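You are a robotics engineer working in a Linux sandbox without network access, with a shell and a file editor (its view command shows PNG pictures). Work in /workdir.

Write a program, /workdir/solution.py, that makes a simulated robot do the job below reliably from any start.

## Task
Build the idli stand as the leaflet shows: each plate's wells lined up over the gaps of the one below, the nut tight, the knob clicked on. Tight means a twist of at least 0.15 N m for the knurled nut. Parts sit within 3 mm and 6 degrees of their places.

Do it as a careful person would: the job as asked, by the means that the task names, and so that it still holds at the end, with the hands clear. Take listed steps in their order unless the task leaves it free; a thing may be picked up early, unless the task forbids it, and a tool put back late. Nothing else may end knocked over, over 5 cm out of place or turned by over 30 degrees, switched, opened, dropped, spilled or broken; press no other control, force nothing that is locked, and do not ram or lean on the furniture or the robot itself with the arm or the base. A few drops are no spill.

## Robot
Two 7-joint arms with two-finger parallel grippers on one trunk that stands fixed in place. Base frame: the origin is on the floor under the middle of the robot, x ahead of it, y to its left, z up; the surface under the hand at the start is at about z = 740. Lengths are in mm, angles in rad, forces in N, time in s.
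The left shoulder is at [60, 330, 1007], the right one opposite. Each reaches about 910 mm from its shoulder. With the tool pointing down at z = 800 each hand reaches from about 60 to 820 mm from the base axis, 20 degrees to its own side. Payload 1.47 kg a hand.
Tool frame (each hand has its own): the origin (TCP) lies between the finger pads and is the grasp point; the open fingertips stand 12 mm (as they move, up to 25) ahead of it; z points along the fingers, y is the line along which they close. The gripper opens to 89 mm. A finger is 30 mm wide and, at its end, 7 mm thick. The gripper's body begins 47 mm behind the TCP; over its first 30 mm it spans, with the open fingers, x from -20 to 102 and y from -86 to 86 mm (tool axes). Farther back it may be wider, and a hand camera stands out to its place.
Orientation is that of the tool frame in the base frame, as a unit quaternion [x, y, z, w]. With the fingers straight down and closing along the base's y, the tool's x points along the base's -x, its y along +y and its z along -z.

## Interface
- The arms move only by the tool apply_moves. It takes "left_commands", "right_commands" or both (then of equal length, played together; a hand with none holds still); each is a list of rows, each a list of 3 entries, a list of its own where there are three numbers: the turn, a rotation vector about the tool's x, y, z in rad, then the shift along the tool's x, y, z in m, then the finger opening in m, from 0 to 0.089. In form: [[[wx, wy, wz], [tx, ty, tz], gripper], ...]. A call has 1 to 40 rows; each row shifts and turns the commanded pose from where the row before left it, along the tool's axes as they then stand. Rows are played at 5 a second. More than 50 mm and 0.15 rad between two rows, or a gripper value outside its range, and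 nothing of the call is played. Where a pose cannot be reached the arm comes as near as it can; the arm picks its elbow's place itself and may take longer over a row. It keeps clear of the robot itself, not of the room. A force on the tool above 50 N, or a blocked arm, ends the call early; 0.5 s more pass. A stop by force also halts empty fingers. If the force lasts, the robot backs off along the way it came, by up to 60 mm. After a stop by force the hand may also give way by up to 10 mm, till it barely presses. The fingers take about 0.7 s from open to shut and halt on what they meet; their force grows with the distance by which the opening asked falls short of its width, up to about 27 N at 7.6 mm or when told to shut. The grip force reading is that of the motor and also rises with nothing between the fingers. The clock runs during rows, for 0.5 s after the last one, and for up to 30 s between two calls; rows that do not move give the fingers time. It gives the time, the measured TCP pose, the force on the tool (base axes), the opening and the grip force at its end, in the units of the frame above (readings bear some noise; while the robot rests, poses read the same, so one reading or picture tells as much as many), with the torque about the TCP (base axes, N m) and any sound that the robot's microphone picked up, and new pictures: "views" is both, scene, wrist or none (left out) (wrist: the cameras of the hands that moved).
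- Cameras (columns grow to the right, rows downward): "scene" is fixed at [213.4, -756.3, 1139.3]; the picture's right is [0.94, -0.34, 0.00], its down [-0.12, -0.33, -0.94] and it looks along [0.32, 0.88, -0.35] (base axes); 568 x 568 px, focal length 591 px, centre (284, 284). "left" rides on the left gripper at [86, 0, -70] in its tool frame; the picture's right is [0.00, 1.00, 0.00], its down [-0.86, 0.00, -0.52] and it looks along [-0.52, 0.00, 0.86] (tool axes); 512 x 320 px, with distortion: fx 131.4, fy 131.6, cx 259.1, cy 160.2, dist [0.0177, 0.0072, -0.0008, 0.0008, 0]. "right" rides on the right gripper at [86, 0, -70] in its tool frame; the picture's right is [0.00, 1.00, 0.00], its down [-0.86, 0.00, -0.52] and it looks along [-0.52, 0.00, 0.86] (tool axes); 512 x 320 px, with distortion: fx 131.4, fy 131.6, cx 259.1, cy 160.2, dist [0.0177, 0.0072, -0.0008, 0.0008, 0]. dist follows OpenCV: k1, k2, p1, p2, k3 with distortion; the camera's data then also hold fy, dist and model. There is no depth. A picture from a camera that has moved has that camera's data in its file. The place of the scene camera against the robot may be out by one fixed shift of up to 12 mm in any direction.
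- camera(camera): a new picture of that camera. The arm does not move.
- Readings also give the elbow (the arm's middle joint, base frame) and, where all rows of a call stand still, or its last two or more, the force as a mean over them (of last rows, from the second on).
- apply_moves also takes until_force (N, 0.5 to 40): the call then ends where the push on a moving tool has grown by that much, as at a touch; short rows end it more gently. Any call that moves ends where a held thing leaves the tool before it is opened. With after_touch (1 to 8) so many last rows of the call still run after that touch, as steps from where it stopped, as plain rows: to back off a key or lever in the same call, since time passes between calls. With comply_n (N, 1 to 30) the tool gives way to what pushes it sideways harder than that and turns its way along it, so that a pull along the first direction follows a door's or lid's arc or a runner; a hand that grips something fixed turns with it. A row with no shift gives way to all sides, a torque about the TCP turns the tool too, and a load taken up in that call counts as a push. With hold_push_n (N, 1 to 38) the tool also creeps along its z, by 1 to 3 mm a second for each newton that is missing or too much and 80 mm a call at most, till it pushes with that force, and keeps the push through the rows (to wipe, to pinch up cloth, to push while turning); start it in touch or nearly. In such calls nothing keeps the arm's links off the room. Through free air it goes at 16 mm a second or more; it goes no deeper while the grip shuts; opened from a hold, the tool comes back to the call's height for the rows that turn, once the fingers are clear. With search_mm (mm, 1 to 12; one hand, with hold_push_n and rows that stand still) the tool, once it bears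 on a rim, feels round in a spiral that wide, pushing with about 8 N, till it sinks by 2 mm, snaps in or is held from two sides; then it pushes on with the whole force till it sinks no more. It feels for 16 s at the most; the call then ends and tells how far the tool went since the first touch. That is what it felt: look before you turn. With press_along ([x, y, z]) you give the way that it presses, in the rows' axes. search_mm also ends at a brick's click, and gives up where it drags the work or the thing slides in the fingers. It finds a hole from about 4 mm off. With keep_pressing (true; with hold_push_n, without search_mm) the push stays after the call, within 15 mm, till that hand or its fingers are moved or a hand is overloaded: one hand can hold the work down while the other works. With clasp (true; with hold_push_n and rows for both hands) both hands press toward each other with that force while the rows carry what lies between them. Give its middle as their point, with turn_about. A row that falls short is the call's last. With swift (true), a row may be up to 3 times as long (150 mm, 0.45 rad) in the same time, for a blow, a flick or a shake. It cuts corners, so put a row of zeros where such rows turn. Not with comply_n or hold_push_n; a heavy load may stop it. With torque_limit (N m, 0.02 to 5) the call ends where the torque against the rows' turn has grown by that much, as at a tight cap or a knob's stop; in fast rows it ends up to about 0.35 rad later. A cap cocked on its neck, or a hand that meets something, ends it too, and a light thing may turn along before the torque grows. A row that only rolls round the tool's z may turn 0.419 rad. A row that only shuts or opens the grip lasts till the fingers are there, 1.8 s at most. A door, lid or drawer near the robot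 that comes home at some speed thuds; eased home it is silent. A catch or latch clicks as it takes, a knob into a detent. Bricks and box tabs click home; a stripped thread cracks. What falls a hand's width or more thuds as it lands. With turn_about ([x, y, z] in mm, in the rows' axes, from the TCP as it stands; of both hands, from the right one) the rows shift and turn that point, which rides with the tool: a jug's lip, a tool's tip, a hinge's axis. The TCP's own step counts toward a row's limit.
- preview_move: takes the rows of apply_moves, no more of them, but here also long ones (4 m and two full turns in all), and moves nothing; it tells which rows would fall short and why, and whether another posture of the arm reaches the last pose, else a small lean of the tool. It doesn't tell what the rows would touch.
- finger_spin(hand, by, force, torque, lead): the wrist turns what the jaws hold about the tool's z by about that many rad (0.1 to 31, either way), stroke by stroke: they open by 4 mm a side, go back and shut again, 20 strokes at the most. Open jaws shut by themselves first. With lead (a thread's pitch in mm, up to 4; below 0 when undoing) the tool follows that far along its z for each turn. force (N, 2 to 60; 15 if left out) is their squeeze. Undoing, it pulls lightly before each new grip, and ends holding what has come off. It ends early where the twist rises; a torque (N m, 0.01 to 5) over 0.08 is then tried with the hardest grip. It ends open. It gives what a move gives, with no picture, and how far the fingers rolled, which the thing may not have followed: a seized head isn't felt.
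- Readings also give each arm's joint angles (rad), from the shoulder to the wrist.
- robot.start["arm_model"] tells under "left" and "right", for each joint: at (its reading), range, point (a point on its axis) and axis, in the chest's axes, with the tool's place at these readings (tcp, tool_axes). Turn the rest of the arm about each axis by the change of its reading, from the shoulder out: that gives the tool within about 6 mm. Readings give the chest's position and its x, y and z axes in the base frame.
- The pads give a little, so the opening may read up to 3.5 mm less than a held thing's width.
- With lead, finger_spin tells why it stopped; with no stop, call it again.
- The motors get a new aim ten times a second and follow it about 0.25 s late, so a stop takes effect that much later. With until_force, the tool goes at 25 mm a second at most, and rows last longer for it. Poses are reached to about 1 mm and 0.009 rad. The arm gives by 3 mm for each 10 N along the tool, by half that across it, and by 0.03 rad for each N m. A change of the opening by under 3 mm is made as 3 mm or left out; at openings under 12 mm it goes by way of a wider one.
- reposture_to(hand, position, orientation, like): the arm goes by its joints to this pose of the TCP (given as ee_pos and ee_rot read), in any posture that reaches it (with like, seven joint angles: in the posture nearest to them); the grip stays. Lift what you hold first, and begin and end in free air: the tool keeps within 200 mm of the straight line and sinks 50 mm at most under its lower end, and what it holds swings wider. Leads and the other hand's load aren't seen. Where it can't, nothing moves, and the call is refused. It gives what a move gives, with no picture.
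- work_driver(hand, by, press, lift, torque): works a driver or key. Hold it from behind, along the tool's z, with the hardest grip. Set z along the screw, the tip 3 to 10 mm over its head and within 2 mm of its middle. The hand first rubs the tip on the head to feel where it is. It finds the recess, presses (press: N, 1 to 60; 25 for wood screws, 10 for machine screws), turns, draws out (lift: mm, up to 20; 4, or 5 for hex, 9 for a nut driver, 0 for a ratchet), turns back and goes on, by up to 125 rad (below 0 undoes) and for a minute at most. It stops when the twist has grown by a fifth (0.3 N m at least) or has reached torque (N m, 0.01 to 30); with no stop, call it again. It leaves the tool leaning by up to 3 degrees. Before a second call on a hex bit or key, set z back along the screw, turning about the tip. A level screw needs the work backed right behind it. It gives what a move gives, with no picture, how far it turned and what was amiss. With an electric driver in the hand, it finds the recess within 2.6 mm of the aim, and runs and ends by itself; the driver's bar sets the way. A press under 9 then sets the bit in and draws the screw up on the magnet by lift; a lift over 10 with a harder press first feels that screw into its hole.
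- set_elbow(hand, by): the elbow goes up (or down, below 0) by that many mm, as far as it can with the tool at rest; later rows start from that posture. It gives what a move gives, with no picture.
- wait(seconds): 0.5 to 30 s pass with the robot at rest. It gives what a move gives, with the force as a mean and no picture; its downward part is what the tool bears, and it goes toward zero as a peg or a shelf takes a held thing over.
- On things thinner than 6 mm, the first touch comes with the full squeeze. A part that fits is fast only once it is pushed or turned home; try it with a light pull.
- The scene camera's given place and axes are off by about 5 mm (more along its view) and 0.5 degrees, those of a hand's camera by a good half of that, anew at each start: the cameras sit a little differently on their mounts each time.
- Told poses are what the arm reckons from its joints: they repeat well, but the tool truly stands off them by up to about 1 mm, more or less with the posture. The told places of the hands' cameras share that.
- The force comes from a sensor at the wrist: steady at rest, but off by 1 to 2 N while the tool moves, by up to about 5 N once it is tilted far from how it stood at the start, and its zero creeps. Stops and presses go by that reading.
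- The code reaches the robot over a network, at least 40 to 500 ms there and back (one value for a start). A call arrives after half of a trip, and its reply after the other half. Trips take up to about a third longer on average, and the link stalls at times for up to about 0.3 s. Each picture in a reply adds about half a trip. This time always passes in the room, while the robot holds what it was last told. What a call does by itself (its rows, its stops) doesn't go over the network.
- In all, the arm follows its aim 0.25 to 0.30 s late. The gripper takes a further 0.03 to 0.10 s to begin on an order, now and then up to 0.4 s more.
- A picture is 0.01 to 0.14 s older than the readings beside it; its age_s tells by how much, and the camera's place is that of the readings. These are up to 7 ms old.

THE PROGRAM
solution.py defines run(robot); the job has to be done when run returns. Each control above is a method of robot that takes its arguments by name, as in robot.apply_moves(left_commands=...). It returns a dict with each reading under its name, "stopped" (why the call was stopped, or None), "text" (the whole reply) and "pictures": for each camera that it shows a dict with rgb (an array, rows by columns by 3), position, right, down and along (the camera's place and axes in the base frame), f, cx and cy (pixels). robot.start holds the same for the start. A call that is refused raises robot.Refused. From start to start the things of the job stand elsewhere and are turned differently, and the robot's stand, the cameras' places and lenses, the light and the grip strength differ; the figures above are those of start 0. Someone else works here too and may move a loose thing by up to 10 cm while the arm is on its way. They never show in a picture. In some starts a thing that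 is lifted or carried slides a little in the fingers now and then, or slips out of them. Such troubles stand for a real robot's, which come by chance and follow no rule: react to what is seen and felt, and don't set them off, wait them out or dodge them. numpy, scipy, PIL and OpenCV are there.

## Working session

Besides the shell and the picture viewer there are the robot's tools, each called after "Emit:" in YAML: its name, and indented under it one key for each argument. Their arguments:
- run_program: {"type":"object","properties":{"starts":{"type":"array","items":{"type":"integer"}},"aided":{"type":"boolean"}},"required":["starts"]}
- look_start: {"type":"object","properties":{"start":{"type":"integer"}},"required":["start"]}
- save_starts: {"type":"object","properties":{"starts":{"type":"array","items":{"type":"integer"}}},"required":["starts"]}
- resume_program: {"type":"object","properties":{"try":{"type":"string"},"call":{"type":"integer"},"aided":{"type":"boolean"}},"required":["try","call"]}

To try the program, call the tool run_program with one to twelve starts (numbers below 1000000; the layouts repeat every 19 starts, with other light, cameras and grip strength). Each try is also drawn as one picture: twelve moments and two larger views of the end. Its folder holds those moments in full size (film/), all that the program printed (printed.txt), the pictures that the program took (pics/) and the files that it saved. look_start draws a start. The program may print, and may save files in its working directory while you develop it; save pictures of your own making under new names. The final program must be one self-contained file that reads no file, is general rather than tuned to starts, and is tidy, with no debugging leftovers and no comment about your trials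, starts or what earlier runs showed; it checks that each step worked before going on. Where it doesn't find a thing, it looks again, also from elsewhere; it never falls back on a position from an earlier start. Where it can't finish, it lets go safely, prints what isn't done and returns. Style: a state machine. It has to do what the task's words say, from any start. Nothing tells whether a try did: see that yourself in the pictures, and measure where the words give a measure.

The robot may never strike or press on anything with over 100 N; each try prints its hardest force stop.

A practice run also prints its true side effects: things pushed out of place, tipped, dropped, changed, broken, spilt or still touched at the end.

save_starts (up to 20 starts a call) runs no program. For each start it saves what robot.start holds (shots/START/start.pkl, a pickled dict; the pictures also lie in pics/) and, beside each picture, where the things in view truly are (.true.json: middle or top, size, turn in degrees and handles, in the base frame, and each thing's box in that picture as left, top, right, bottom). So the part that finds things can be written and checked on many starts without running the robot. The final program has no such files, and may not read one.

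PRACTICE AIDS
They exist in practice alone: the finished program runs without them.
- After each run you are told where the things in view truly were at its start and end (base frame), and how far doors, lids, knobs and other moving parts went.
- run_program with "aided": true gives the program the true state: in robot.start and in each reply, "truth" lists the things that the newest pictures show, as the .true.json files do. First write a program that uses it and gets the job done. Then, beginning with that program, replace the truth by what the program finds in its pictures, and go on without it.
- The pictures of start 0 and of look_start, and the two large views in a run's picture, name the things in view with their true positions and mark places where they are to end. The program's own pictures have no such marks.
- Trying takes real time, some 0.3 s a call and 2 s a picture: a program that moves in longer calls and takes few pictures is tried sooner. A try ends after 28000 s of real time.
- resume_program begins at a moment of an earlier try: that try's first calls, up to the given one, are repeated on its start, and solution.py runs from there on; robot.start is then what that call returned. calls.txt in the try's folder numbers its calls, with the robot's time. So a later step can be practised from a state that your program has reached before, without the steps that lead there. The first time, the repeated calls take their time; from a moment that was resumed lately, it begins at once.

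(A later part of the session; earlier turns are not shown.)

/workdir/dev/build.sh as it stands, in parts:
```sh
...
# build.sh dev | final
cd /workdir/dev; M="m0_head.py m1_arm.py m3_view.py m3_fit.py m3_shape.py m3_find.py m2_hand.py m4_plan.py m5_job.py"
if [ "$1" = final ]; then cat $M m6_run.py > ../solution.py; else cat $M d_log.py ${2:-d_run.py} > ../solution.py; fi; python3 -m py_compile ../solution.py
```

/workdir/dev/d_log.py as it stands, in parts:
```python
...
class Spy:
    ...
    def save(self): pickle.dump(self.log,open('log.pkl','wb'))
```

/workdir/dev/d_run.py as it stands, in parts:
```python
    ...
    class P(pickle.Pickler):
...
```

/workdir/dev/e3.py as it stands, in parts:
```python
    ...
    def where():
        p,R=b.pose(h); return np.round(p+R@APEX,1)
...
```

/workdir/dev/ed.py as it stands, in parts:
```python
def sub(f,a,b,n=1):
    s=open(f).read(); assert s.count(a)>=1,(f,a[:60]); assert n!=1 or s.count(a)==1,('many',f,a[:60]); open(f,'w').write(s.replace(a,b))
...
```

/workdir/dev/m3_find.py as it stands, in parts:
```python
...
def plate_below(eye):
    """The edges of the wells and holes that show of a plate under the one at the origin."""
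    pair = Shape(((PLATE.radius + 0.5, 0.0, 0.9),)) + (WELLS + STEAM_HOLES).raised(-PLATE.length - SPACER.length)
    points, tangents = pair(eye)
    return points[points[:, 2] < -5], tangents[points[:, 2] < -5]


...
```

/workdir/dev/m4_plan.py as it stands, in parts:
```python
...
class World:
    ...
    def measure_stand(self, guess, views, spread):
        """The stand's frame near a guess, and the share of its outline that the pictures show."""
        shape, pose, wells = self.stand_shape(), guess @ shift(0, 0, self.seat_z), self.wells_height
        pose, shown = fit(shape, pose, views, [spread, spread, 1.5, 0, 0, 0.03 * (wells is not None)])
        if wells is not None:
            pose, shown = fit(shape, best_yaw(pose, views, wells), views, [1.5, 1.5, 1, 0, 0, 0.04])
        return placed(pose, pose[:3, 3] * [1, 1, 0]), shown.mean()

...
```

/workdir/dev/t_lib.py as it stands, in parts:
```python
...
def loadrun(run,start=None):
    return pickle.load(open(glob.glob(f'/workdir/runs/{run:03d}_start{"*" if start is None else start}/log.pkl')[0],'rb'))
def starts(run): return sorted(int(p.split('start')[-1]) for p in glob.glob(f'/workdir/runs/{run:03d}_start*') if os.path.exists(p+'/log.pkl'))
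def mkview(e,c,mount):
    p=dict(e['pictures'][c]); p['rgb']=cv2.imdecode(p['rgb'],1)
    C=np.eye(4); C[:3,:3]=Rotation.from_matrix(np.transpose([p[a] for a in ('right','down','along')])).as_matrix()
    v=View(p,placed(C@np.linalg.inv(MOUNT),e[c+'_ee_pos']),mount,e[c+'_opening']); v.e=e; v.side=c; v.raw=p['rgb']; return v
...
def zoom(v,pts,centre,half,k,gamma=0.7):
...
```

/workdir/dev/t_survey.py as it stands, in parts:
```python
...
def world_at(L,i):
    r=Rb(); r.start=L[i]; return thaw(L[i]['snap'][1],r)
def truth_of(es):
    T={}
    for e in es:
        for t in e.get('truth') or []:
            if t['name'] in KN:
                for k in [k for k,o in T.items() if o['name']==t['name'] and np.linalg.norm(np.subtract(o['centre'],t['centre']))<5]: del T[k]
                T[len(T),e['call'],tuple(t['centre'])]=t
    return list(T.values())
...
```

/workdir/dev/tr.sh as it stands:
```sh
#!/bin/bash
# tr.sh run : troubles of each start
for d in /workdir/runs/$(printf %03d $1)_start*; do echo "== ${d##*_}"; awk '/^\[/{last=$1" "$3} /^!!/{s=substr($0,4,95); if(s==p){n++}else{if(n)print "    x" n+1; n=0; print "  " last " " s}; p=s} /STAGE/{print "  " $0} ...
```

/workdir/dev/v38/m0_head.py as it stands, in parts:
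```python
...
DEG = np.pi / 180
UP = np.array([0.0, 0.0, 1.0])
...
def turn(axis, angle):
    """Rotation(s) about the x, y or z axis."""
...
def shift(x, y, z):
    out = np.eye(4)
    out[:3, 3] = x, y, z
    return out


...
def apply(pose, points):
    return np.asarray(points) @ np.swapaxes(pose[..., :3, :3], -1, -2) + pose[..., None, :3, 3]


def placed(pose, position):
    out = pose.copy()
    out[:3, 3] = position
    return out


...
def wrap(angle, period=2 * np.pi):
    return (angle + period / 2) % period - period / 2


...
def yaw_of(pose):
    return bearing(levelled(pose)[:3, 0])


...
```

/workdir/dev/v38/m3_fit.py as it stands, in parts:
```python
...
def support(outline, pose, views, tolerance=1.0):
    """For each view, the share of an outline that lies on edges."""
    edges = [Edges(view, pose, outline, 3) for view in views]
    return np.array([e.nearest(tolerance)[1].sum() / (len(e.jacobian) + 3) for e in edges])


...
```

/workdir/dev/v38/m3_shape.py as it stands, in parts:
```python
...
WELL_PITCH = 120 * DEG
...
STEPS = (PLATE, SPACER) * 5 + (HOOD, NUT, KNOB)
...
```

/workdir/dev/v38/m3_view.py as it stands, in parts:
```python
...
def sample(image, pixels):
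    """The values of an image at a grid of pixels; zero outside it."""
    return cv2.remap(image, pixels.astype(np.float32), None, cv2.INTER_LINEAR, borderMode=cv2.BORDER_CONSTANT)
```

Emit:
run_program:
  starts: [0,1,2,3,4,7,8,9,10,13,14,15]
  aided: true

```text
start 0: the program ran to its end; ended at 485 s after 199 calls; force stops 0; side effects: none; picture: runs/039_start0/film.png
truly, at the start (base frame, mm): idli stand foot middle [568.0, 110.0, 832.0], turned -73.0 degrees; idli plate middle [443.0, 461.0, 759.0], turned 100.0 degrees; brass spacer middle [636.0, 512.0, 755.0], turned 145.0 degrees; idli plate middle [443.0, 289.0, 759.0], turned 165.0 degrees; brass spacer middle [585.0, 250.0, 759.0], turned 90.0 degrees; idli plate middle [597.0, 375.0, 759.0], turned 130.0 degrees; brass spacer middle [645.0, 250.0, 759.0], turned 90.0 degrees; idli plate middle [443.0, -69.0, 759.0], turned -170.0 degrees; brass spacer middle [585.0, -30.0, 759.0], turned 90.0 degrees; idli plate middle [443.0, -241.0, 759.0], turned 115.0 degrees; brass spacer middle [565.0, -286.0, 755.0], turned -50.0 degrees; drip hood middle [597.0, -155.0, 759.0], turned 90.0 degrees; knurled nut middle [645.0, -30.0, 755.0], turned 90.0 degrees; black lifting knob middle [645.0, -280.0, 764.0], turned 90.0 degrees; hood board middle [520.0, -155.0, 749.0], turned -90.0 degrees; plate board middle [520.0, 375.0, 749.0], turned -90.0 degrees
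truly, at the end (base frame, mm): idli stand foot middle [568.0, 110.0, 832.0], turned -73.0 degrees; idli plate middle [443.0, 461.0, 759.0], turned 100.0 degrees; brass spacer middle [636.0, 512.0, 755.0], turned 145.0 degrees; idli plate middle [568.0, 110.0, 791.0], turned 135.0 degrees; idli plate middle [568.0, 109.0, 815.0], turned 62.0 degrees; brass spacer middle [569.0, 110.0, 832.0], turned 90.0 degrees; idli plate middle [568.0, 110.0, 767.0], turned -165.0 degrees; idli plate middle [443.0, -241.0, 759.0], turned 115.0 degrees; brass spacer middle [565.0, -286.0, 755.0], turned -50.0 degrees; drip hood middle [597.0, -155.0, 759.0], turned 90.0 degrees; knurled nut middle [645.0, -30.0, 755.0], turned 90.0 degrees; black lifting knob middle [645.0, -280.0, 764.0], turned 90.0 degrees; idli stand leaflet middle [812.0, 65.0, 873.0], turned -93.0 degrees; plate board middle [520.0, 375.0, 749.0], turned -90.0 degrees; hood board middle [520.0, -155.0, 749.0], turned -90.0 degrees; folded orange t-shirt middle [535.0, -694.0, 771.0], turned -89.0 degrees

start 1: the program ran to its end; ended at 305 s after 139 calls; force stops 0; side effects: none; picture: runs/039_start1/film.png
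truly, at the start (base frame, mm): idli stand foot middle [482.0, 54.0, 832.0], turned -116.0 degrees; idli plate middle [393.0, 411.0, 759.0], turned 100.0 degrees; brass spacer middle [500.0, 459.0, 755.0], turned 169.0 degrees; idli plate middle [393.0, 239.0, 759.0], turned 165.0 degrees; brass spacer middle [535.0, 200.0, 759.0], turned 90.0 degrees; idli plate middle [547.0, 325.0, 759.0], turned 130.0 degrees; brass spacer middle [595.0, 200.0, 759.0], turned 90.0 degrees; idli plate middle [376.0, -124.0, 759.0], turned -170.0 degrees; brass spacer middle [517.0, -84.0, 759.0], turned 90.0 degrees; idli plate middle [377.0, -296.0, 759.0], turned 115.0 degrees; brass spacer middle [519.0, -334.0, 759.0], turned 90.0 degrees; drip hood middle [530.0, -209.0, 759.0], turned 90.0 degrees; knurled nut middle [577.0, -83.0, 755.0], turned 90.0 degrees; black lifting knob middle [579.0, -333.0, 764.0], turned 90.0 degrees; hood board middle [453.0, -209.0, 749.0], turned -90.0 degrees; plate board middle [470.0, 325.0, 749.0], turned -90.0 degrees
truly, at the end (base frame, mm): idli stand foot middle [483.0, 53.0, 832.0], turned -116.0 degrees; idli plate middle [393.0, 411.0, 759.0], turned 100.0 degrees; brass spacer middle [500.0, 459.0, 755.0], turned 169.0 degrees; idli plate middle [483.0, 54.0, 767.0], turned 150.0 degrees; brass spacer middle [535.0, 200.0, 759.0], turned 90.0 degrees; idli plate middle [547.0, 325.0, 759.0], turned 130.0 degrees; brass spacer middle [595.0, 200.0, 759.0], turned 90.0 degrees; idli plate middle [483.0, 53.0, 791.0], turned -169.0 degrees; brass spacer middle [483.0, 54.0, 784.0], turned 90.0 degrees; idli plate middle [377.0, -296.0, 759.0], turned 115.0 degrees; brass spacer middle [519.0, -334.0, 759.0], turned 90.0 degrees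; drip hood middle [530.0, -209.0, 759.0], turned 90.0 degrees; knurled nut middle [577.0, -83.0, 755.0], turned 90.0 degrees; black lifting knob middle [579.0, -333.0, 764.0], turned 90.0 degrees; idli stand leaflet middle [760.0, 4.0, 873.0], turned -89.0 degrees; hood board middle [453.0, -209.0, 749.0], turned -90.0 degrees

start 2: the program ran to its end; ended at 423 s after 186 calls; force stops 0; side effects: none; picture: runs/039_start2/film.png
truly, at the start (base frame, mm): idli stand foot middle [589.0, 219.0, 832.0], turned -81.0 degrees; idli plate middle [493.0, 561.0, 759.0], turned 100.0 degrees; brass spacer middle [714.0, 605.0, 755.0], turned -167.0 degrees; idli plate middle [493.0, 389.0, 759.0], turned 165.0 degrees; brass spacer middle [658.0, 346.0, 755.0], turned 154.0 degrees; idli plate middle [647.0, 475.0, 759.0], turned 130.0 degrees; brass spacer middle [695.0, 350.0, 759.0], turned 90.0 degrees; idli plate middle [493.0, 31.0, 759.0], turned -170.0 degrees; brass spacer middle [635.0, 70.0, 759.0], turned 90.0 degrees; idli plate middle [493.0, -141.0, 759.0], turned 115.0 degrees; brass spacer middle [660.0, -163.0, 755.0], turned 66.0 degrees; drip hood middle [647.0, -55.0, 759.0], turned 90.0 degrees; knurled nut middle [695.0, 70.0, 755.0], turned 90.0 degrees; black lifting knob middle [718.0, -178.0, 764.0], turned -13.0 degrees; hood board middle [570.0, -55.0, 749.0], turned -90.0 degrees; plate board middle [570.0, 475.0, 749.0], turned -90.0 degrees
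truly, at the end (base frame, mm): idli stand foot middle [589.0, 220.0, 832.0], turned -81.0 degrees; idli plate middle [493.0, 561.0, 759.0], turned 100.0 degrees; brass spacer middle [714.0, 605.0, 755.0], turned -167.0 degrees; idli plate middle [589.0, 220.0, 791.0], turned -129.0 degrees; brass spacer middle [658.0, 346.0, 755.0], turned 154.0 degrees; idli plate middle [647.0, 475.0, 759.0], turned 130.0 degrees; brass spacer middle [695.0, 350.0, 759.0], turned 90.0 degrees; idli plate middle [589.0, 220.0, 767.0], turned 165.0 degrees; idli plate middle [493.0, -141.0, 759.0], turned 107.0 degrees; brass spacer middle [660.0, -163.0, 755.0], turned 66.0 degrees; drip hood middle [647.0, -55.0, 759.0], turned 90.0 degrees; knurled nut middle [695.0, 70.0, 755.0], turned 90.0 degrees; black lifting knob middle [718.0, -178.0, 764.0], turned -13.0 degrees; idli stand leaflet middle [857.0, 164.0, 873.0], turned -94.0 degrees; hood board middle [570.0, -55.0, 749.0], turned -90.0 degrees; plate board middle [570.0, 475.0, 749.0], turned -90.0 degrees

start 3: the program ran to its end; ended at 300 s after 131 calls; force stops 0; side effects: none; picture: runs/039_start3/film.png
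truly, at the start (base frame, mm): idli stand foot middle [633.0, 64.0, 832.0], turned 90.0 degrees; idli plate middle [543.0, 411.0, 759.0], turned 100.0 degrees; brass spacer middle [714.0, 465.0, 755.0], turned -105.0 degrees; idli plate middle [543.0, 239.0, 759.0], turned 165.0 degrees; brass spacer middle [690.0, 184.0, 757.0], turned 35.0 degrees; idli plate middle [697.0, 325.0, 759.0], turned 130.0 degrees; brass spacer middle [745.0, 200.0, 759.0], turned 90.0 degrees; idli plate middle [542.0, -124.0, 759.0], turned -170.0 degrees; brass spacer middle [881.0, -223.0, 746.0], turned -89.0 degrees; idli plate middle [543.0, -296.0, 759.0], turned 115.0 degrees; brass spacer middle [683.0, -317.0, 755.0], turned -149.0 degrees; drip hood middle [697.0, -210.0, 759.0], turned 90.0 degrees; knurled nut middle [744.0, -85.0, 755.0], turned 90.0 degrees; black lifting knob middle [745.0, -335.0, 764.0], turned 90.0 degrees; plate board middle [620.0, 325.0, 749.0], turned -90.0 degrees; hood board middle [620.0, -210.0, 749.0], turned -90.0 degrees
truly, at the end (base frame, mm): idli stand foot middle [634.0, 63.0, 832.0], turned 90.0 degrees; idli plate middle [543.0, 411.0, 759.0], turned 100.0 degrees; brass spacer middle [714.0, 465.0, 755.0], turned -105.0 degrees; idli plate middle [634.0, 64.0, 767.0], turned 165.0 degrees; brass spacer middle [690.0, 184.0, 757.0], turned 35.0 degrees; idli plate middle [697.0, 325.0, 759.0], turned 130.0 degrees; idli plate middle [634.0, 63.0, 791.0], turned -130.0 degrees; brass spacer middle [881.0, -223.0, 746.0], turned -89.0 degrees; idli plate middle [543.0, -296.0, 759.0], turned 115.0 degrees; brass spacer middle [683.0, -317.0, 755.0], turned -149.0 degrees; drip hood middle [697.0, -210.0, 759.0], turned 90.0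 degrees; knurled nut middle [744.0, -85.0, 755.0], turned 90.0 degrees; black lifting knob middle [745.0, -335.0, 764.0], turned 90.0 degrees; hood board middle [620.0, -210.0, 749.0], turned -90.0 degrees; idli stand leaflet middle [907.0, 29.0, 873.0], turned -92.0 degrees; plate board middle [620.0, 325.0, 749.0], turned -90.0 degrees

start 4: the program ran to its end; ended at 249 s after 112 calls; force stops 0; side effects: none; picture: runs/039_start4/film.png
truly, at the start (base frame, mm): idli stand foot middle [571.0, 112.0, 832.0], turned -103.0 degrees; idli plate middle [493.0, 461.0, 759.0], turned 100.0 degrees; brass spacer middle [672.0, 535.0, 755.0], turned 15.0 degrees; idli plate middle [493.0, 289.0, 759.0], turned 165.0 degrees; brass spacer middle [635.0, 250.0, 759.0], turned 90.0 degrees; idli plate middle [647.0, 375.0, 759.0], turned 130.0 degrees; brass spacer middle [695.0, 250.0, 759.0], turned 90.0 degrees; idli plate middle [486.0, -71.0, 759.0], turned -171.0 degrees; brass spacer middle [628.0, -34.0, 759.0], turned 89.0 degrees; idli plate middle [482.0, -243.0, 759.0], turned 114.0 degrees; brass spacer middle [748.0, -197.0, 746.0], turned 180.0 degrees; drip hood middle [638.0, -160.0, 759.0], turned 89.0 degrees; knurled nut middle [805.0, -170.0, 746.0], turned -10.0 degrees; black lifting knob middle [675.0, -267.0, 764.0], turned 43.0 degrees; plate board middle [570.0, 375.0, 749.0], turned -90.0 degrees; hood board middle [561.0, -158.0, 749.0], turned -91.0 degrees
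truly, at the end (base frame, mm): idli stand foot middle [571.0, 113.0, 832.0], turned -103.0 degrees; idli plate middle [493.0, 461.0, 759.0], turned 100.0 degrees; brass spacer middle [672.0, 535.0, 755.0], turned 15.0 degrees; idli plate middle [570.0, 112.0, 791.0], turned 141.0 degrees; brass spacer middle [635.0, 250.0, 759.0], turned 90.0 degrees; idli plate middle [647.0, 375.0, 759.0], turned 130.0 degrees; brass spacer middle [695.0, 250.0, 759.0], turned 90.0 degrees; idli plate middle [570.0, 113.0, 767.0], turned -165.0 degrees; brass spacer middle [571.0, 113.0, 784.0], turned 95.0 degrees; idli plate middle [482.0, -243.0, 759.0], turned 114.0 degrees; brass spacer middle [748.0, -197.0, 746.0], turned 180.0 degrees; drip hood middle [638.0, -160.0, 759.0], turned 89.0 degrees; knurled nut middle [805.0, -170.0, 746.0], turned -10.0 degrees; black lifting knob middle [675.0, -267.0, 764.0], turned 43.0 degrees; plate board middle [570.0, 375.0, 749.0], turned -90.0 degrees; idli stand leaflet middle [840.0, 110.0, 873.0], turned -90.0 degrees

start 7: the program ran to its end; ended at 455 s after 194 calls; force stops 0; side effects: none; picture: runs/039_start7/film.png
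truly, at the start (base frame, mm): idli stand foot middle [524.0, 162.0, 832.0], turned -92.0 degrees; idli plate middle [443.0, 511.0, 759.0], turned 100.0 degrees; brass spacer middle [633.0, 577.0, 755.0], turned -11.0 degrees; idli plate middle [443.0, 339.0, 759.0], turned 165.0 degrees; brass spacer middle [585.0, 300.0, 759.0], turned 90.0 degrees; idli plate middle [597.0, 425.0, 759.0], turned 130.0 degrees; brass spacer middle [645.0, 300.0, 759.0], turned 90.0 degrees; idli plate middle [443.0, -19.0, 759.0], turned -170.0 degrees; brass spacer middle [585.0, 20.0, 759.0], turned 90.0 degrees; idli plate middle [443.0, -191.0, 759.0], turned 115.0 degrees; brass spacer middle [585.0, -230.0, 759.0], turned 90.0 degrees; drip hood middle [597.0, -105.0, 759.0], turned 90.0 degrees; knurled nut middle [645.0, 20.0, 755.0], turned 90.0 degrees; black lifting knob middle [692.0, -218.0, 755.0], turned 122.0 degrees; hood board middle [520.0, -105.0, 749.0], turned -90.0 degrees; plate board middle [520.0, 425.0, 749.0], turned -90.0 degrees
truly, at the end (base frame, mm): idli stand foot middle [523.0, 163.0, 832.0], turned -92.0 degrees; idli plate middle [443.0, 511.0, 759.0], turned 100.0 degrees; brass spacer middle [633.0, 577.0, 755.0], turned -11.0 degrees; idli plate middle [522.0, 163.0, 791.0], turned 134.0 degrees; idli plate middle [522.0, 163.0, 815.0], turned 90.0 degrees; brass spacer middle [522.0, 163.0, 832.0], turned 94.0 degrees; idli plate middle [522.0, 163.0, 767.0], turned -165.0 degrees; idli plate middle [443.0, -191.0, 759.0], turned 115.0 degrees; brass spacer middle [585.0, -230.0, 759.0], turned 90.0 degrees; drip hood middle [597.0, -105.0, 759.0], turned 90.0 degrees; knurled nut middle [645.0, 20.0, 755.0], turned 90.0 degrees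; black lifting knob middle [692.0, -218.0, 755.0], turned 122.0 degrees; idli stand leaflet middle [795.0, 190.0, 873.0], turned -90.0 degrees; plate board middle [520.0, 425.0, 749.0], turned -90.0 degrees; hood board middle [520.0, -105.0, 749.0], turned -90.0 degrees; folded orange t-shirt middle [535.0, -644.0, 771.0], turned -89.0 degrees

start 8: the program ran to its end; ended at 616 s after 278 calls; force stops 0; side effects: none; picture: runs/039_start8/film.png
truly, at the start (base frame, mm): idli stand foot middle [599.0, 114.0, 832.0], turned -94.0 degrees; idli plate middle [446.0, 481.0, 759.0], turned -104.0 degrees; brass spacer middle [667.0, 537.0, 755.0], turned -131.0 degrees; idli plate middle [493.0, 289.0, 759.0], turned 165.0 degrees; brass spacer middle [635.0, 250.0, 759.0], turned 90.0 degrees; idli plate middle [647.0, 375.0, 759.0], turned 130.0 degrees; brass spacer middle [695.0, 250.0, 759.0], turned 90.0 degrees; idli plate middle [493.0, -69.0, 759.0], turned -170.0 degrees; brass spacer middle [635.0, -30.0, 759.0], turned 90.0 degrees; idli plate middle [493.0, -241.0, 759.0], turned 115.0 degrees; brass spacer middle [651.0, -278.0, 758.0], turned 36.0 degrees; drip hood middle [647.0, -155.0, 759.0], turned 90.0 degrees; knurled nut middle [691.0, -18.0, 755.0], turned 121.0 degrees; black lifting knob middle [803.0, -283.0, 755.0], turned 176.0 degrees; plate board middle [570.0, 375.0, 749.0], turned -90.0 degrees; hood board middle [570.0, -155.0, 749.0], turned -90.0 degrees
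truly, at the end (base frame, mm): idli stand foot middle [599.0, 112.0, 832.0], turned -94.0 degrees; idli plate middle [599.0, 112.0, 815.0], turned 165.0 degrees; brass spacer middle [599.0, 112.0, 855.0], turned -129.0 degrees; idli plate middle [599.0, 111.0, 767.0], turned 165.0 degrees; idli plate middle [599.0, 112.0, 839.0], turned 122.0 degrees; idli plate middle [598.0, 112.0, 791.0], turned -135.0 degrees; idli plate middle [493.0, -241.0, 759.0], turned 115.0 degrees; brass spacer middle [651.0, -278.0, 758.0], turned 36.0 degrees; drip hood middle [647.0, -155.0, 759.0], turned 90.0 degrees; knurled nut middle [691.0, -18.0, 755.0], turned 121.0 degrees; black lifting knob middle [803.0, -283.0, 755.0], turned 176.0 degrees; hood board middle [570.0, -155.0, 749.0], turned -90.0 degrees; idli stand leaflet middle [861.0, 168.0, 873.0], turned -87.0 degrees; plate board middle [570.0, 375.0, 749.0], turned -90.0 degrees; folded orange t-shirt middle [585.0, -694.0, 771.0], turned -89.0 degrees; folded white t-shirt middle [595.0, -690.0, 750.0], turned -91.0 degrees

start 9: the program ran to its end; ended at 448 s after 187 calls; force stops 0; side effects: none; picture: runs/039_start9/film.png
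truly, at the start (base frame, mm): idli stand foot middle [440.0, 66.0, 832.0], turned -9.0 degrees; idli plate middle [393.0, 411.0, 759.0], turned 100.0 degrees; brass spacer middle [620.0, 496.0, 751.0], turned -15.0 degrees; idli plate middle [393.0, 239.0, 759.0], turned 165.0 degrees; brass spacer middle [548.0, 192.0, 758.0], turned -150.0 degrees; idli plate middle [547.0, 325.0, 759.0], turned 130.0 degrees; brass spacer middle [595.0, 200.0, 759.0], turned 90.0 degrees; idli plate middle [391.0, -114.0, 759.0], turned -172.0 degrees; brass spacer middle [534.0, -80.0, 759.0], turned 88.0 degrees; idli plate middle [386.0, -286.0, 759.0], turned 113.0 degrees; brass spacer middle [526.0, -330.0, 759.0], turned 88.0 degrees; drip hood middle [542.0, -205.0, 759.0], turned 88.0 degrees; knurled nut middle [743.0, -261.0, 746.0], turned -148.0 degrees; black lifting knob middle [600.0, -335.0, 764.0], turned 106.0 degrees; plate board middle [470.0, 325.0, 749.0], turned -90.0 degrees; hood board middle [465.0, -203.0, 749.0], turned -92.0 degrees
truly, at the end (base frame, mm): idli stand foot middle [440.0, 66.0, 832.0], turned -9.0 degrees; idli plate middle [393.0, 411.0, 759.0], turned 100.0 degrees; brass spacer middle [620.0, 496.0, 751.0], turned -15.0 degrees; idli plate middle [441.0, 66.0, 767.0], turned 150.0 degrees; brass spacer middle [548.0, 192.0, 758.0], turned -150.0 degrees; idli plate middle [547.0, 325.0, 759.0], turned 130.0 degrees; brass spacer middle [595.0, 200.0, 759.0], turned 90.0 degrees; idli plate middle [440.0, 66.0, 791.0], turned -162.0 degrees; idli plate middle [386.0, -286.0, 759.0], turned 113.0 degrees; brass spacer middle [526.0, -330.0, 759.0], turned 88.0 degrees; drip hood middle [542.0, -205.0, 759.0], turned 88.0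 degrees; knurled nut middle [743.0, -261.0, 746.0], turned -148.0 degrees; black lifting knob middle [600.0, -335.0, 764.0], turned 106.0 degrees; plate board middle [470.0, 325.0, 749.0], turned -90.0 degrees; idli stand leaflet middle [752.0, 81.0, 873.0], turned -87.0 degrees; hood board middle [465.0, -203.0, 749.0], turned -92.0 degrees

start 10: the program ran to its end; ended at 323 s after 122 calls; force stops 0; side effects: none; picture: runs/039_start10/film.png
truly, at the start (base frame, mm): idli stand foot middle [661.0, 5.0, 832.0], turned -10.0 degrees; idli plate middle [500.0, 374.0, 759.0], turned 174.0 degrees; brass spacer middle [627.0, 408.0, 755.0], turned -118.0 degrees; idli plate middle [543.0, 189.0, 759.0], turned 165.0 degrees; brass spacer middle [685.0, 150.0, 759.0], turned 90.0 degrees; idli plate middle [697.0, 275.0, 759.0], turned 130.0 degrees; brass spacer middle [761.0, 146.0, 757.0], turned 94.0 degrees; idli plate middle [543.0, -169.0, 759.0], turned -170.0 degrees; brass spacer middle [685.0, -130.0, 759.0], turned 90.0 degrees; idli plate middle [543.0, -341.0, 759.0], turned 115.0 degrees; brass spacer middle [685.0, -380.0, 759.0], turned 90.0 degrees; drip hood middle [697.0, -255.0, 759.0], turned 90.0 degrees; knurled nut middle [849.0, -344.0, 746.0], turned -110.0 degrees; black lifting knob middle [737.0, -373.0, 764.0], turned 42.0 degrees; hood board middle [620.0, -255.0, 749.0], turned -90.0 degrees; plate board middle [620.0, 275.0, 749.0], turned -90.0 degrees
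truly, at the end (base frame, mm): idli stand foot middle [660.0, 4.0, 832.0], turned -10.0 degrees; idli plate middle [500.0, 374.0, 759.0], turned 174.0 degrees; brass spacer middle [627.0, 408.0, 755.0], turned -118.0 degrees; idli plate middle [660.0, 4.0, 767.0], turned -174.0 degrees; brass spacer middle [685.0, 150.0, 759.0], turned 90.0 degrees; idli plate middle [697.0, 275.0, 759.0], turned 130.0 degrees; brass spacer middle [761.0, 146.0, 757.0], turned 94.0 degrees; idli plate middle [660.0, 5.0, 791.0], turned -96.0 degrees; brass spacer middle [661.0, 4.0, 784.0], turned 98.0 degrees; idli plate middle [543.0, -341.0, 759.0], turned 115.0 degrees; brass spacer middle [685.0, -380.0, 759.0], turned 90.0 degrees; drip hood middle [697.0, -255.0, 759.0], turned 90.0 degrees; knurled nut middle [849.0, -344.0, 746.0], turned -110.0 degrees; black lifting knob middle [737.0, -373.0, 764.0], turned 42.0 degrees; idli stand leaflet middle [904.0, -59.0, 873.0], turned -90.0 degrees; hood board middle [620.0, -255.0, 749.0], turned -90.0 degrees

start 13: the program ran to its end; ended at 579 s after 228 calls; force stops 0; side effects: none; picture: runs/039_start13/film.png
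truly, at the start (base frame, mm): idli stand foot middle [661.0, 201.0, 832.0], turned -88.0 degrees; idli plate middle [543.0, 561.0, 759.0], turned 100.0 degrees; brass spacer middle [668.0, 634.0, 755.0], turned 157.0 degrees; idli plate middle [478.0, 227.0, 750.0], turned -77.0 degrees; brass spacer middle [688.0, 332.0, 755.0], turned -84.0 degrees; idli plate middle [697.0, 475.0, 759.0], turned 130.0 degrees; brass spacer middle [744.0, 335.0, 758.0], turned 173.0 degrees; idli plate middle [527.0, 29.0, 759.0], turned -170.0 degrees; brass spacer middle [668.0, 69.0, 759.0], turned 90.0 degrees; idli plate middle [528.0, -143.0, 759.0], turned 115.0 degrees; brass spacer middle [652.0, -184.0, 755.0], turned -10.0 degrees; drip hood middle [681.0, -56.0, 759.0], turned 90.0 degrees; knurled nut middle [728.0, 70.0, 755.0], turned 90.0 degrees; black lifting knob middle [789.0, -165.0, 755.0], turned -84.0 degrees; hood board middle [604.0, -56.0, 749.0], turned -90.0 degrees
truly, at the end (base frame, mm): idli stand foot middle [660.0, 200.0, 832.0], turned -88.0 degrees; idli plate middle [543.0, 561.0, 759.0], turned 100.0 degrees; brass spacer middle [668.0, 634.0, 755.0], turned 157.0 degrees; idli plate middle [659.0, 200.0, 767.0], turned -91.0 degrees; idli plate middle [697.0, 475.0, 759.0], turned 130.0 degrees; brass spacer middle [659.0, 200.0, 832.0], turned 165.0 degrees; idli plate middle [660.0, 200.0, 791.0], turned -150.0 degrees; idli plate middle [659.0, 199.0, 815.0], turned 131.0 degrees; brass spacer middle [652.0, -184.0, 755.0], turned -10.0 degrees; drip hood middle [681.0, -56.0, 759.0], turned 90.0 degrees; knurled nut middle [728.0, 70.0, 755.0], turned 90.0 degrees; black lifting knob middle [789.0, -165.0, 755.0], turned -84.0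 degrees; idli stand leaflet middle [892.0, 156.0, 873.0], turned -89.0 degrees; plate board middle [620.0, 475.0, 749.0], turned -90.0 degrees; hood board middle [604.0, -56.0, 749.0], turned -90.0 degrees; folded orange t-shirt middle [635.0, -594.0, 771.0], turned -89.0 degrees

start 14: the program ran to its end; ended at 601 s after 262 calls; force stops 0; side effects: none; picture: runs/039_start14/film.png
truly, at the start (base frame, mm): idli stand foot middle [643.0, 165.0, 832.0], turned -88.0 degrees; idli plate middle [490.0, 574.0, 759.0], turned -80.0 degrees; brass spacer middle [633.0, 583.0, 755.0], turned -17.0 degrees; idli plate middle [543.0, 339.0, 759.0], turned 165.0 degrees; brass spacer middle [687.0, 282.0, 755.0], turned 118.0 degrees; idli plate middle [697.0, 425.0, 759.0], turned 130.0 degrees; brass spacer middle [745.0, 300.0, 759.0], turned 90.0 degrees; idli plate middle [528.0, -20.0, 759.0], turned -169.0 degrees; brass spacer middle [670.0, 20.0, 759.0], turned 91.0 degrees; idli plate middle [530.0, -192.0, 759.0], turned 116.0 degrees; brass spacer middle [672.0, -230.0, 759.0], turned 91.0 degrees; drip hood middle [683.0, -105.0, 759.0], turned 91.0 degrees; knurled nut middle [730.0, 21.0, 755.0], turned 91.0 degrees; black lifting knob middle [798.0, -215.0, 755.0], turned -180.0 degrees; hood board middle [606.0, -105.0, 749.0], turned -89.0 degrees
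truly, at the end (base frame, mm): idli stand foot middle [645.0, 167.0, 832.0], turned -88.0 degrees; idli plate middle [490.0, 574.0, 759.0], turned -80.0 degrees; brass spacer middle [645.0, 167.0, 855.0], turned -17.0 degrees; idli plate middle [645.0, 167.0, 815.0], turned 165.0 degrees; idli plate middle [645.0, 167.0, 839.0], turned 85.0 degrees; idli plate middle [645.0, 167.0, 767.0], turned 165.0 degrees; idli plate middle [644.0, 167.0, 791.0], turned 106.0 degrees; brass spacer middle [672.0, -230.0, 759.0], turned 91.0 degrees; drip hood middle [683.0, -105.0, 759.0], turned 91.0 degrees; knurled nut middle [730.0, 21.0, 755.0], turned 91.0 degrees; black lifting knob middle [798.0, -215.0, 755.0], turned -180.0 degrees; idli stand leaflet middle [905.0, 204.0, 873.0], turned -90.0 degrees; plate board middle [620.0, 425.0, 749.0], turned -90.0 degrees; hood board middle [606.0, -105.0, 749.0], turned -89.0 degrees; folded orange t-shirt middle [635.0, -644.0, 771.0], turned -89.0 degrees; folded white t-shirt middle [645.0, -640.0, 750.0], turned -91.0 degrees

start 15: the program ran to its end; ended at 414 s after 155 calls; force stops 0; side effects: none; picture: runs/039_start15/film.png
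truly, at the start (base frame, mm): idli stand foot middle [460.0, 210.0, 832.0], turned -90.0 degrees; idli plate middle [343.0, 561.0, 759.0], turned 100.0 degrees; brass spacer middle [558.0, 608.0, 755.0], turned -128.0 degrees; idli plate middle [277.0, 218.0, 750.0], turned -109.0 degrees; brass spacer middle [464.0, 333.0, 755.0], turned -32.0 degrees; idli plate middle [497.0, 475.0, 759.0], turned 130.0 degrees; brass spacer middle [545.0, 350.0, 759.0], turned 90.0 degrees; idli plate middle [344.0, 25.0, 759.0], turned -171.0 degrees; brass spacer middle [670.0, -56.0, 746.0], turned 143.0 degrees; idli plate middle [340.0, -147.0, 759.0], turned 114.0 degrees; brass spacer middle [481.0, -189.0, 759.0], turned 89.0 degrees; drip hood middle [496.0, -65.0, 759.0], turned 89.0 degrees; knurled nut middle [547.0, 59.0, 755.0], turned 89.0 degrees; black lifting knob middle [541.0, -191.0, 764.0], turned 89.0 degrees; hood board middle [419.0, -63.0, 749.0], turned -91.0 degrees; plate board middle [420.0, 475.0, 749.0], turned -90.0 degrees
truly, at the end (base frame, mm): idli stand foot middle [461.0, 209.0, 832.0], turned -90.0 degrees; idli plate middle [343.0, 561.0, 759.0], turned 100.0 degrees; brass spacer middle [558.0, 608.0, 755.0], turned -128.0 degrees; idli plate middle [461.0, 209.0, 767.0], turned -106.0 degrees; brass spacer middle [461.0, 210.0, 808.0], turned -33.0 degrees; idli plate middle [497.0, 475.0, 759.0], turned 130.0 degrees; brass spacer middle [545.0, 350.0, 759.0], turned 90.0 degrees; idli plate middle [461.0, 209.0, 791.0], turned -177.0 degrees; idli plate middle [340.0, -147.0, 759.0], turned 114.0 degrees; brass spacer middle [481.0, -189.0, 759.0], turned 89.0 degrees; drip hood middle [496.0, -65.0, 759.0], turned 89.0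 degrees; knurled nut middle [547.0, 59.0, 755.0], turned 89.0 degrees; black lifting knob middle [541.0, -191.0, 764.0], turned 89.0 degrees; idli stand leaflet middle [711.0, 217.0, 873.0], turned -91.0 degrees; plate board middle [420.0, 475.0, 749.0], turned -90.0 degrees; folded orange t-shirt middle [435.0, -595.0, 771.0], turned -89.0 degrees
```

```bash
cd /workdir/dev; grep -h "INJECT" ../runs/039_start*/trace.txt; ./tr.sh 39 | cut -c1-150 | head -70; tail -40 ../runs/039_start1/trace.txt | cut -c1-160
```

```text
!! INJECT yaw -13.3 at 4 late True
!! INJECT yaw -19.1 at 2 late False
!! INJECT yaw 18.6 at 2 late False
!! INJECT yaw -19.3 at 4 late True
!! INJECT yaw -19.7 at 6 late True
!! INJECT yaw -10.9 at 2 late True
!! INJECT yaw 6.1 at 2 late False
!! INJECT yaw 4.7 at 2 late False
!! INJECT yaw 6.6 at 2 late False
!! INJECT yaw 15.0 at 4 late True
!! INJECT yaw 17.4 at 6 late True
!! INJECT yaw -12.7 at 2 late False
== start0
   INJECT yaw -13.3 at 4 late True
  [6 c194 /src/imgwarp.cpp:1703: error: (-215:Assertion failed) !_map1.empty() in function 'remap'
Traceback (most recent call last):
== start1
   INJECT yaw -19.1 at 2 late False
  [3 c132 /src/imgwarp.cpp:1703: error: (-215:Assertion failed) !_map1.empty() in function 'remap'
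Traceback (most recent call last):
== start10
   INJECT yaw 18.6 at 2 late False
  [0 c34 thread: the plate has left the fingers
  [3 c114 /src/imgwarp.cpp:1703: error: (-215:Assertion failed) !_map1.empty() in function 'remap'
Traceback (most recent call last):
== start13
   INJECT yaw -19.3 at 4 late True
  [6 c223 /src/imgwarp.cpp:1703: error: (-215:Assertion failed) !_map1.empty() in function 'remap'
Traceback (most recent call last):
== start14
   INJECT yaw -19.7 at 6 late True
  [8 c257 /src/imgwarp.cpp:1703: error: (-215:Assertion failed) !_map1.empty() in function 'remap'
Traceback (most recent call last):
== start15
   INJECT yaw -10.9 at 2 late True
  [4 c150 /src/imgwarp.cpp:1703: error: (-215:Assertion failed) !_map1.empty() in function 'remap'
Traceback (most recent call last):
== start2
   INJECT yaw 6.1 at 2 late False
  [2 c94 grasp: the plate has left the fingers
  [3 c179 /src/imgwarp.cpp:1703: error: (-215:Assertion failed) !_map1.empty() in function 'remap'
Traceback (most recent call last):
== start3
   INJECT yaw 4.7 at 2 late False
  [3 c126 /src/imgwarp.cpp:1703: error: (-215:Assertion failed) !_map1.empty() in function 'remap'
Traceback (most recent call last):
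== start4
   INJECT yaw 6.6 at 2 late False
  [3 c107 /src/imgwarp.cpp:1703: error: (-215:Assertion failed) !_map1.empty() in function 'remap'
Traceback (most recent call last):
== start7
   INJECT yaw 15.0 at 4 late True
  [6 c188 /src/imgwarp.cpp:1703: error: (-215:Assertion failed) !_map1.empty() in function 'remap'
Traceback (most recent call last):
== start8
   INJECT yaw 17.4 at 6 late True
  [8 c271 /src/imgwarp.cpp:1703: error: (-215:Assertion failed) !_map1.empty() in function 'remap'
Traceback (most recent call last):
== start9
   INJECT yaw -12.7 at 2 late False
  [0 c26 carry: the plate has left the fingers
  [3 c182 /src/imgwarp.cpp:1703: error: (-215:Assertion failed) !_map1.empty() in function 'remap'
Traceback (most recent call last):
[3 t289 c132 cpu0] release 
[3 t289 c132 cpu4] choose 
     stand [483.   53.1] yaw -79.2 62
!! /src/imgwarp.cpp:1703: error: (-215:Assertion failed) !_map1.empty() in function 'remap'


Traceback (most recent call last):
  File "solution.py", line 2446, in run
    try: job.run()
         ~~~~~~~^^
  File "solution.py", line 1773, in run
    self.state = getattr(self, self.state.name.lower())()
                 ~~~~~~~~~~~~~~~~~~~~~~~~~~~~~~~~~~~~~~^^
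  File "solution.py", line 2378, in w
    t0=time.process_time(); out=f(self); a=self.arm; x=''
                                ~^^^^^^
  File "solution.py", line 2272, in align
    world.measure_lower(views)
    ~~~~~~~~~~~~~~~~~~~^^^^^^^
  File "solution.py", line 2413, in ml2
    a=w.lower_yaw; ml(w,views); SPY.say('     lower %.1f -> %.1f askew %.1f'%(a/DEG,w.lower_yaw/DEG,w.askew/DEG))
                   ~~^^^^^^^^^
  File "solution.py", line 1059, in measure_lower
    shown = [support(plate_below, middle @ turn("z", yaw), views).mean() for yaw in yaws]
             ~~~~~~~^^^^^^^^^^^^^^^^^^^^^^^^^^^^^^^^^^^^^^^^^^^^^
  File "solution.py", line 369, in support
    edges = [Edges(view, pose, outline, 3) for view in views]
             ~~~~~^^^^^^^^^^^^^^^^^^^^^^^^
  File "solution.py", line 344, in __init__
    colour = sum(sample(view.rgb, line + step * along[:, None]) for step in (-0.8, 0, 0.8)) / 3
             ~~~^^^^^^^^^^^^^^^^^^^^^^^^^^^^^^^^^^^^^^^^^^^^^^^^^^^^^^^^^^^^^^^^^^^^^^^^^^^
  File "solution.py", line 344, in <genexpr>
    colour = sum(sample(view.rgb, line + step * along[:, None]) for step in (-0.8, 0, 0.8)) / 3
                 ~~~~~~^^^^^^^^^^^^^^^^^^^^^^^^^^^^^^^^^^^^^^^^
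  File "solution.py", line 325, in sample
    return cv2.remap(image, pixels.astype(np.float32), None, cv2.INTER_LINEAR, borderMode=cv2.BORDER_CONSTANT)
           ~~~~~~~~~^^^^^^^^^^^^^^^^^^^^^^^^^^^^^^^^^^^^^^^^^^^^^^^^^^^^^^^^^^^^^^^^^^^^^^^^^^^^^^^^^^^^^^^^^^
cv2.error: OpenCV(4.12.0) /io/opencv/modules/imgproc/src/imgwarp.cpp:1703: error: (-215:Assertion failed) !_map1.empty() in function 'remap'
```

```bash
cd /workdir/dev; cat m3_shape.py; sed -n 85,108p m3_find.py
```

```text
# ------------------------------------------------------------------------------------- parts

@dataclass(frozen=True)
class Shape:
    """A solid round the z axis, as far as it makes edges in a picture."""
    cylinders: tuple = ()       # (radius, bottom, top)
    circles: tuple = ()         # (distance from the axis, direction, z, radius) of holes and wells
    beads: tuple = ()           # (radius, z, half the thickness) of rolled rims

    def __add__(self, other):
        return Shape(self.cylinders + other.cylinders, self.circles + other.circles, self.beads + other.beads)

    def raised(self, height):
        return Shape(tuple((radius, bottom + height, top + height) for radius, bottom, top in self.cylinders),
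                     tuple((far, way, z + height, radius) for far, way, z, radius in self.circles),
                     tuple((radius, z + height, half) for radius, z, half in self.beads))

    def hides(self, points, eye):
        rays = eye - points
        nearest = -(points[:, :2] * rays[:, :2]).sum(1) / np.maximum((rays[:, :2] ** 2).sum(1), 1e-9)
        hidden = np.zeros(len(points), bool)
        for radius, bottom, top in self.cylinders:
            faces = np.array([[bottom + 0.1], [top - 0.1]])
            enter, leave = np.sort(np.clip((faces - points[:, 2]) / (rays[:, 2] + 1e-9), 0, 1), 0)
            passing = points + np.clip(nearest, enter, leave)[:, None] * rays
            hidden |= (leave > enter) & (np.hypot(passing[:, 0], passing[:, 1]) < radius - 0.05)
        return hidden

    def __call__(self, eye):
        """Points of the edges that an eye sees, and their directions."""
        spacing = max(np.linalg.norm(eye) / 100, 1.0)

        def circle(radius, z):
            points = ring(radius, z, int(np.clip(5 * radius / spacing, 8, 120)))
            return points, unit(np.cross(UP, points))

        pieces = []
        for radius, bottom, top in self.cylinders:
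            pieces += [circle(radius, z) for z in ((top,) if top - bottom < 1 else (bottom, top))]
            if top - bottom > 4:
                spread = np.arccos(radius / max(np.hypot(*eye[:2]), radius))
                sides = turn("z", np.arctan2(eye[1], eye[0]) + np.array([spread, -spread]))
                pieces.append(segments(apply(sides, [(radius, 0, bottom + 1.5), (radius, 0, top - 1.5)]), spacing))
        for distance, direction, z, radius in self.circles:
            points, tangents = circle(radius, z)
            pieces.append((points + distance * heading(direction), tangents))
        for radius, z, half in self.beads:
            points, tangents = circle(radius, z)
            pieces.append((points + half * np.sign(eye[2] - z) * unit(np.cross(tangents, eye - points)), tangents))
        points, tangents = map(np.vstack, zip(*pieces))
        seen = ~self.hides(points, eye)
        return points[seen], tangents[seen]


def tube(radius, bore, bottom, top):
    return Shape(((radius, bottom, top),), ((0, 0, top, bore), (0, 0, bottom, bore)))


@dataclass(frozen=True)
class Kind:
    """The measures of one sort of part."""
    name: str
    radius: float       # of its widest outline
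    width: float        # where the fingers take it
    length: float       # of the bore
    hang: float         # how far it reaches below the bore
    grip_z: float       # where the fingertips end
    shape: Shape
    rim_z: float        # the height of its widest outline
    underside: Shape = Shape()


WELL_PITCH = 120 * DEG
WELLS = Shape(circles=tuple((40.3, k * WELL_PITCH, 1.25, 25.5) for k in range(3)))
STEAM_HOLES = Shape(circles=tuple((far, (k + 0.5) * WELL_PITCH + aside * DEG, 1.25, 2.4) for k in range(3)
                                  for far, aside in ((41.8, 0), (55.3, 8.3), (55.3, -8.3))))
HUB = Shape(((10.1, 1.6, 10.9),), ((0, 0, 10.9, 4.3),))
RIM = Shape(beads=((70.0, 0.0, 0.8),))
PLATE_FACE = Shape(beads=((69.8, 0.9, 1.0),)) + WELLS + STEAM_HOLES
FOOT = Shape(((FOOT_RADIUS, TABLE_Z + 3.5, TABLE_Z + 4), (10.0, BOSS_Z - 10, BOSS_Z)))

PLATE = Kind("plate", 71.0, 20.0, 11.0, 9.0, 3.0, HUB + PLATE_FACE, 0.9, PLATE_FACE)
HOOD = Kind("hood", 71.0, 20.0, 11.0, 9.0, 4.0, HUB + Shape(((70.6, -8.5, -8.0),)), -8.3, RIM.raised(-8.3))
SPACER = Kind("spacer", 10.0, 20.0, 13.0, 0.0, 2.0, tube(9.85, 4.4, 0.2, 12.8), 6.5)
NUT = Kind("nut", 14.0, 28.0, 12.0, 0.0, 2.5, tube(13.8, 3.9, 0.3, 11.7), 6.0)
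KNOB = Kind("knob", 17.0, 34.0, 31.0, 0.0, 15.0, Shape(((9.3, 0.0, 17.0), (16.5, 17.0, 28.5)), ((0, 0, 0, 4.0),)), 23.0)
STEPS = (PLATE, SPACER) * 5 + (HOOD, NUT, KNOB)
THREAD_START_Z = ROD_TOP - 20           # where the nut rests before it is turned
SHOULDER_Z = ROD_TOP - 31               # where the rod gets thicker, and a part may catch
KNOB_REST_Z = ROD_TOP - 10.6            # where the knob rests before it is pressed


def about_middle(kind, rotation):
    return shift(0, 0, kind.length / 2) @ rotation @ shift(0, 0, -kind.length / 2)


@dataclass(eq=False)
class Part:
    kind: Kind
    pose: np.ndarray
    measured: bool = False                          # from close by
    doubt: float = 0.0                              # that it is what it seemed from above
    blocked: list = field(default_factory=list)     # facings in which taking it failed
    top: np.ndarray = field(default_factory=lambda: np.zeros(3))    # where the nut's upper end points, once felt

    @property
    def middle(self):
        return apply(self.pose, [[0, 0, self.kind.length / 2]])[0]

    @property
    def lowest(self):
        kind = self.kind
        rims = [ring(radius, z, 16) for radius, *ends in kind.shape.cylinders for z in ends]
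        if kind is PLATE:
            rims += [ring(40, -kind.hang, 16), ring(kind.radius, 0, 16)]
        return apply(self.pose, np.vstack(rims))[:, 2].min()

    @property
    def lying(self):
        """Whether it is a small part on its side."""
        return not self.kind.hang and abs(self.pose[2, 2]) < 0.5

    @property
    def overturned(self):
        return (self.pose[2, 2] < 0 or self.top[2] < -0.5) and not self.lying and self.kind is not SPACER

    @property
    def flipped(self):
        """The frame that it would have with its ends swapped."""
        return self.pose @ about_middle(self.kind, turn("x", np.pi))

    @property
    def rim(self):
        """The frame in the middle of a disc's rim, with z on its upper side."""
        return self.pose @ shift(0, 0, self.kind.rim_z) @ turn("x", np.pi * self.overturned)

    def put(self, pose, measured=True):
        """The part as it is known once a hand has put it somewhere."""
        return Part(self.kind, pose, measured, top=pose[:3, 2] * np.linalg.norm(self.top))

    def frame_like(self, other):
        """Of the frames that the part's symmetry allows, the one nearest to another."""
        if self.kind is PLATE:
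            return self.pose @ turn("z", np.rint(bearing(self.pose[:3, :3].T @ other[:3, 0]) / WELL_PITCH) * WELL_PITCH)
        axis = self.pose[:3, 2] * (np.sign(self.pose[:3, 2] @ other[:3, 2]) if self.kind in (SPACER, NUT) else 1)
        return placed(swing(other[:3, 2], axis) @ other, self.middle - axis * self.kind.length / 2)

    def pillars(self):
        """Upright cylinders (x, y, radius, top) that hold the part."""
        kind, (x, y, z), slope = self.kind, self.middle, np.sin(tilt_of(self.pose))
        if kind.hang:
            return [(x, y, kind.radius + 1, z + kind.radius * slope + 15 * self.overturned),
                    (x, y, 12, z + kind.length / 2 + 2)]
        return [(x, y, kind.radius + 1 + 2 * slope, z + kind.length / 2 + 1 + 5 * slope)]
    return best[1]


def near_views(views, point, count=3):
    """The views that show a point best."""
    def worth(view):
        pixels = view.project(point + ring(25, 0, 8))
        return sample(view.open, pixels[None]).mean() / np.linalg.norm(view.eye - point) ** 2
    return sorted(views, key=worth)[-count:]


def best_yaw(pose, views, height=0.0):
    """A plate's frame, turned so that its wells lie on the most edges."""
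    outline = (WELLS + STEAM_HOLES).raised(height)
    return max(pose @ turn("z", np.arange(0, WELL_PITCH, 4 * DEG)),
               key=lambda turned: support(outline, turned, views, 1.5).mean())


def plate_below(eye):
    """The edges of the wells and holes that show of a plate under the one at the origin."""
    pair = Shape(((PLATE.radius + 0.5, 0.0, 0.9),)) + (WELLS + STEAM_HOLES).raised(-PLATE.length - SPACER.length)
    points, tangents = pair(eye)
    return points[points[:, 2] < -5], tangents[points[:, 2] < -5]
```

```bash
cd /workdir/dev; export OMP_NUM_THREADS=1
python3 - <<'E'
import sys; sys.path.insert(0,'.')
from ed import *
sub('m3_view.py','''    """The values of an image at a grid of pixels; zero outside it."""
''','''    """The values of an image at a grid of pixels; zero outside it."""
    if not pixels.size:
        return np.zeros(pixels.shape[:2] + image.shape[2:], np.float32)
''')
E
cat > t_lower.py <<'E'
from t_survey import *
run=int(sys.argv[1]); ims=[]
for st in list(map(int,sys.argv[2:])) or starts(run):
    L=loadrun(run,st); M=L[0]['mounts']
    idx=[i for i,e in enumerate(L) if e.get('snap',[0])[0]=='align' or (i+1<len(L) and L[i+1]['tag']=='align' and e['tag']!='align')]
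    for i in idx[:1]:
        w=world_at(L,i).world; j=i+1
        while j<len(L) and L[j]['tag']=='align': j+=1
        V=[mkview(e,s,M[s]) for e in L[i+1:j] for s in e.get('pictures',{}) if s!='scene'][:2]
        if len(w.stack)<3 or abs(w.askew)<0.01: pass
        T=truth_of(L[i+1:j]); P=sorted([t for t in T if t['name']=='idli plate' and np.linalg.norm(np.array(t['centre'][:2])-w.stand[:2,3])<6],key=lambda t:t['centre'][2])
        n=len(P); w.stack=list(STEPS[:2*n-1+any(t['name']=='brass spacer' and t['centre'][2]>P[-1]['centre'][2] for t in T)])
        ty=[(t['yaw']-30)*DEG for t in P]
        w.stand,sh=w.measure_stand(placed(turn('z',ty[-1]),w.stand[:3,3]),V,3)
        mid=shift(*w.stand[:2,3],w.seat_z+w.wells_height); yaws=ty[-2]+np.arange(-60,60)*DEG
        t0=time.time(); S=np.array([support(plate_below,mid@turn('z',y),V) for y in yaws])
        s=ndimage.gaussian_filter1d(S[:,1],1.0,mode='wrap'); k=s.argmax(); o=np.where(np.abs(np.arange(120)-k)>6,s,0)
        print(st,len(w.stack),'top err %.1f'%(wrap(yaw_of(w.stand)-ty[-1],WELL_PITCH)/DEG),'lower err',k-60,'peak %.2f second %.2f at %d; high view %.2f'%(s[k],o.max(),o.argmax()-60,S[:,0].max()),'n',[len(plate_below(apply(np.linalg.inv(mid),[v.eye])[0])[0]) for v in V],'%.1fs'%(time.time()-t0))
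        pose=mid@turn('z',yaws[k]); v=V[1]; ims.append(zoom(v,apply(pose,plate_below(apply(np.linalg.inv(pose),[v.eye])[0])[0]),mid[:3,3]-12*UP,90,2))
import PIL.Image as I
I.fromarray(np.vstack([np.hstack(ims[i:i+4]) for i in range(0,len(ims)//4*4,4)])).save('/tmp/m.png')
E
python3 t_lower.py 39
```

```text
0 6 top err -0.1 lower err 1 peak 0.42 second 0.38 at -15; high view 0.50 n [0, 50] 0.3s
1 3 top err -0.2 lower err 1 peak 0.54 second 0.32 at -16; high view 0.53 n [0, 50] 0.3s
2 3 top err -0.3 lower err 1 peak 0.63 second 0.24 at -6; high view 0.55 n [4, 40] 0.3s
3 3 top err 0.5 lower err -1 peak 0.63 second 0.40 at -8; high view 0.54 n [8, 37] 0.3s
4 3 top err 0.6 lower err 0 peak 0.59 second 0.35 at 17; high view 0.61 n [3, 42] 0.3s
7 6 top err 0.0 lower err 0 peak 0.53 second 0.30 at 12; high view 0.38 n [0, 40] 0.3s
8 8 top err -0.3 lower err -1 peak 0.53 second 0.35 at 39; high view 0.55 n [13, 31] 0.3s
9 3 top err -0.1 lower err 0 peak 0.60 second 0.35 at 47; high view 0.48 n [8, 30] 0.3s
10 3 top err 0.1 lower err 0 peak 0.52 second 0.28 at 55; high view 0.42 n [5, 34] 0.3s
13 6 top err -0.6 lower err -1 peak 0.46 second 0.27 at 6; high view 0.36 n [6, 41] 0.2s
14 8 top err -0.1 lower err -2 peak 0.67 second 0.37 at 5; high view 0.38 n [9, 43] 0.3s
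15 4 top err -0.2 lower err -1 peak 0.62 second 0.39 at -22; high view 0.37 n [8, 31] 0.3s
```

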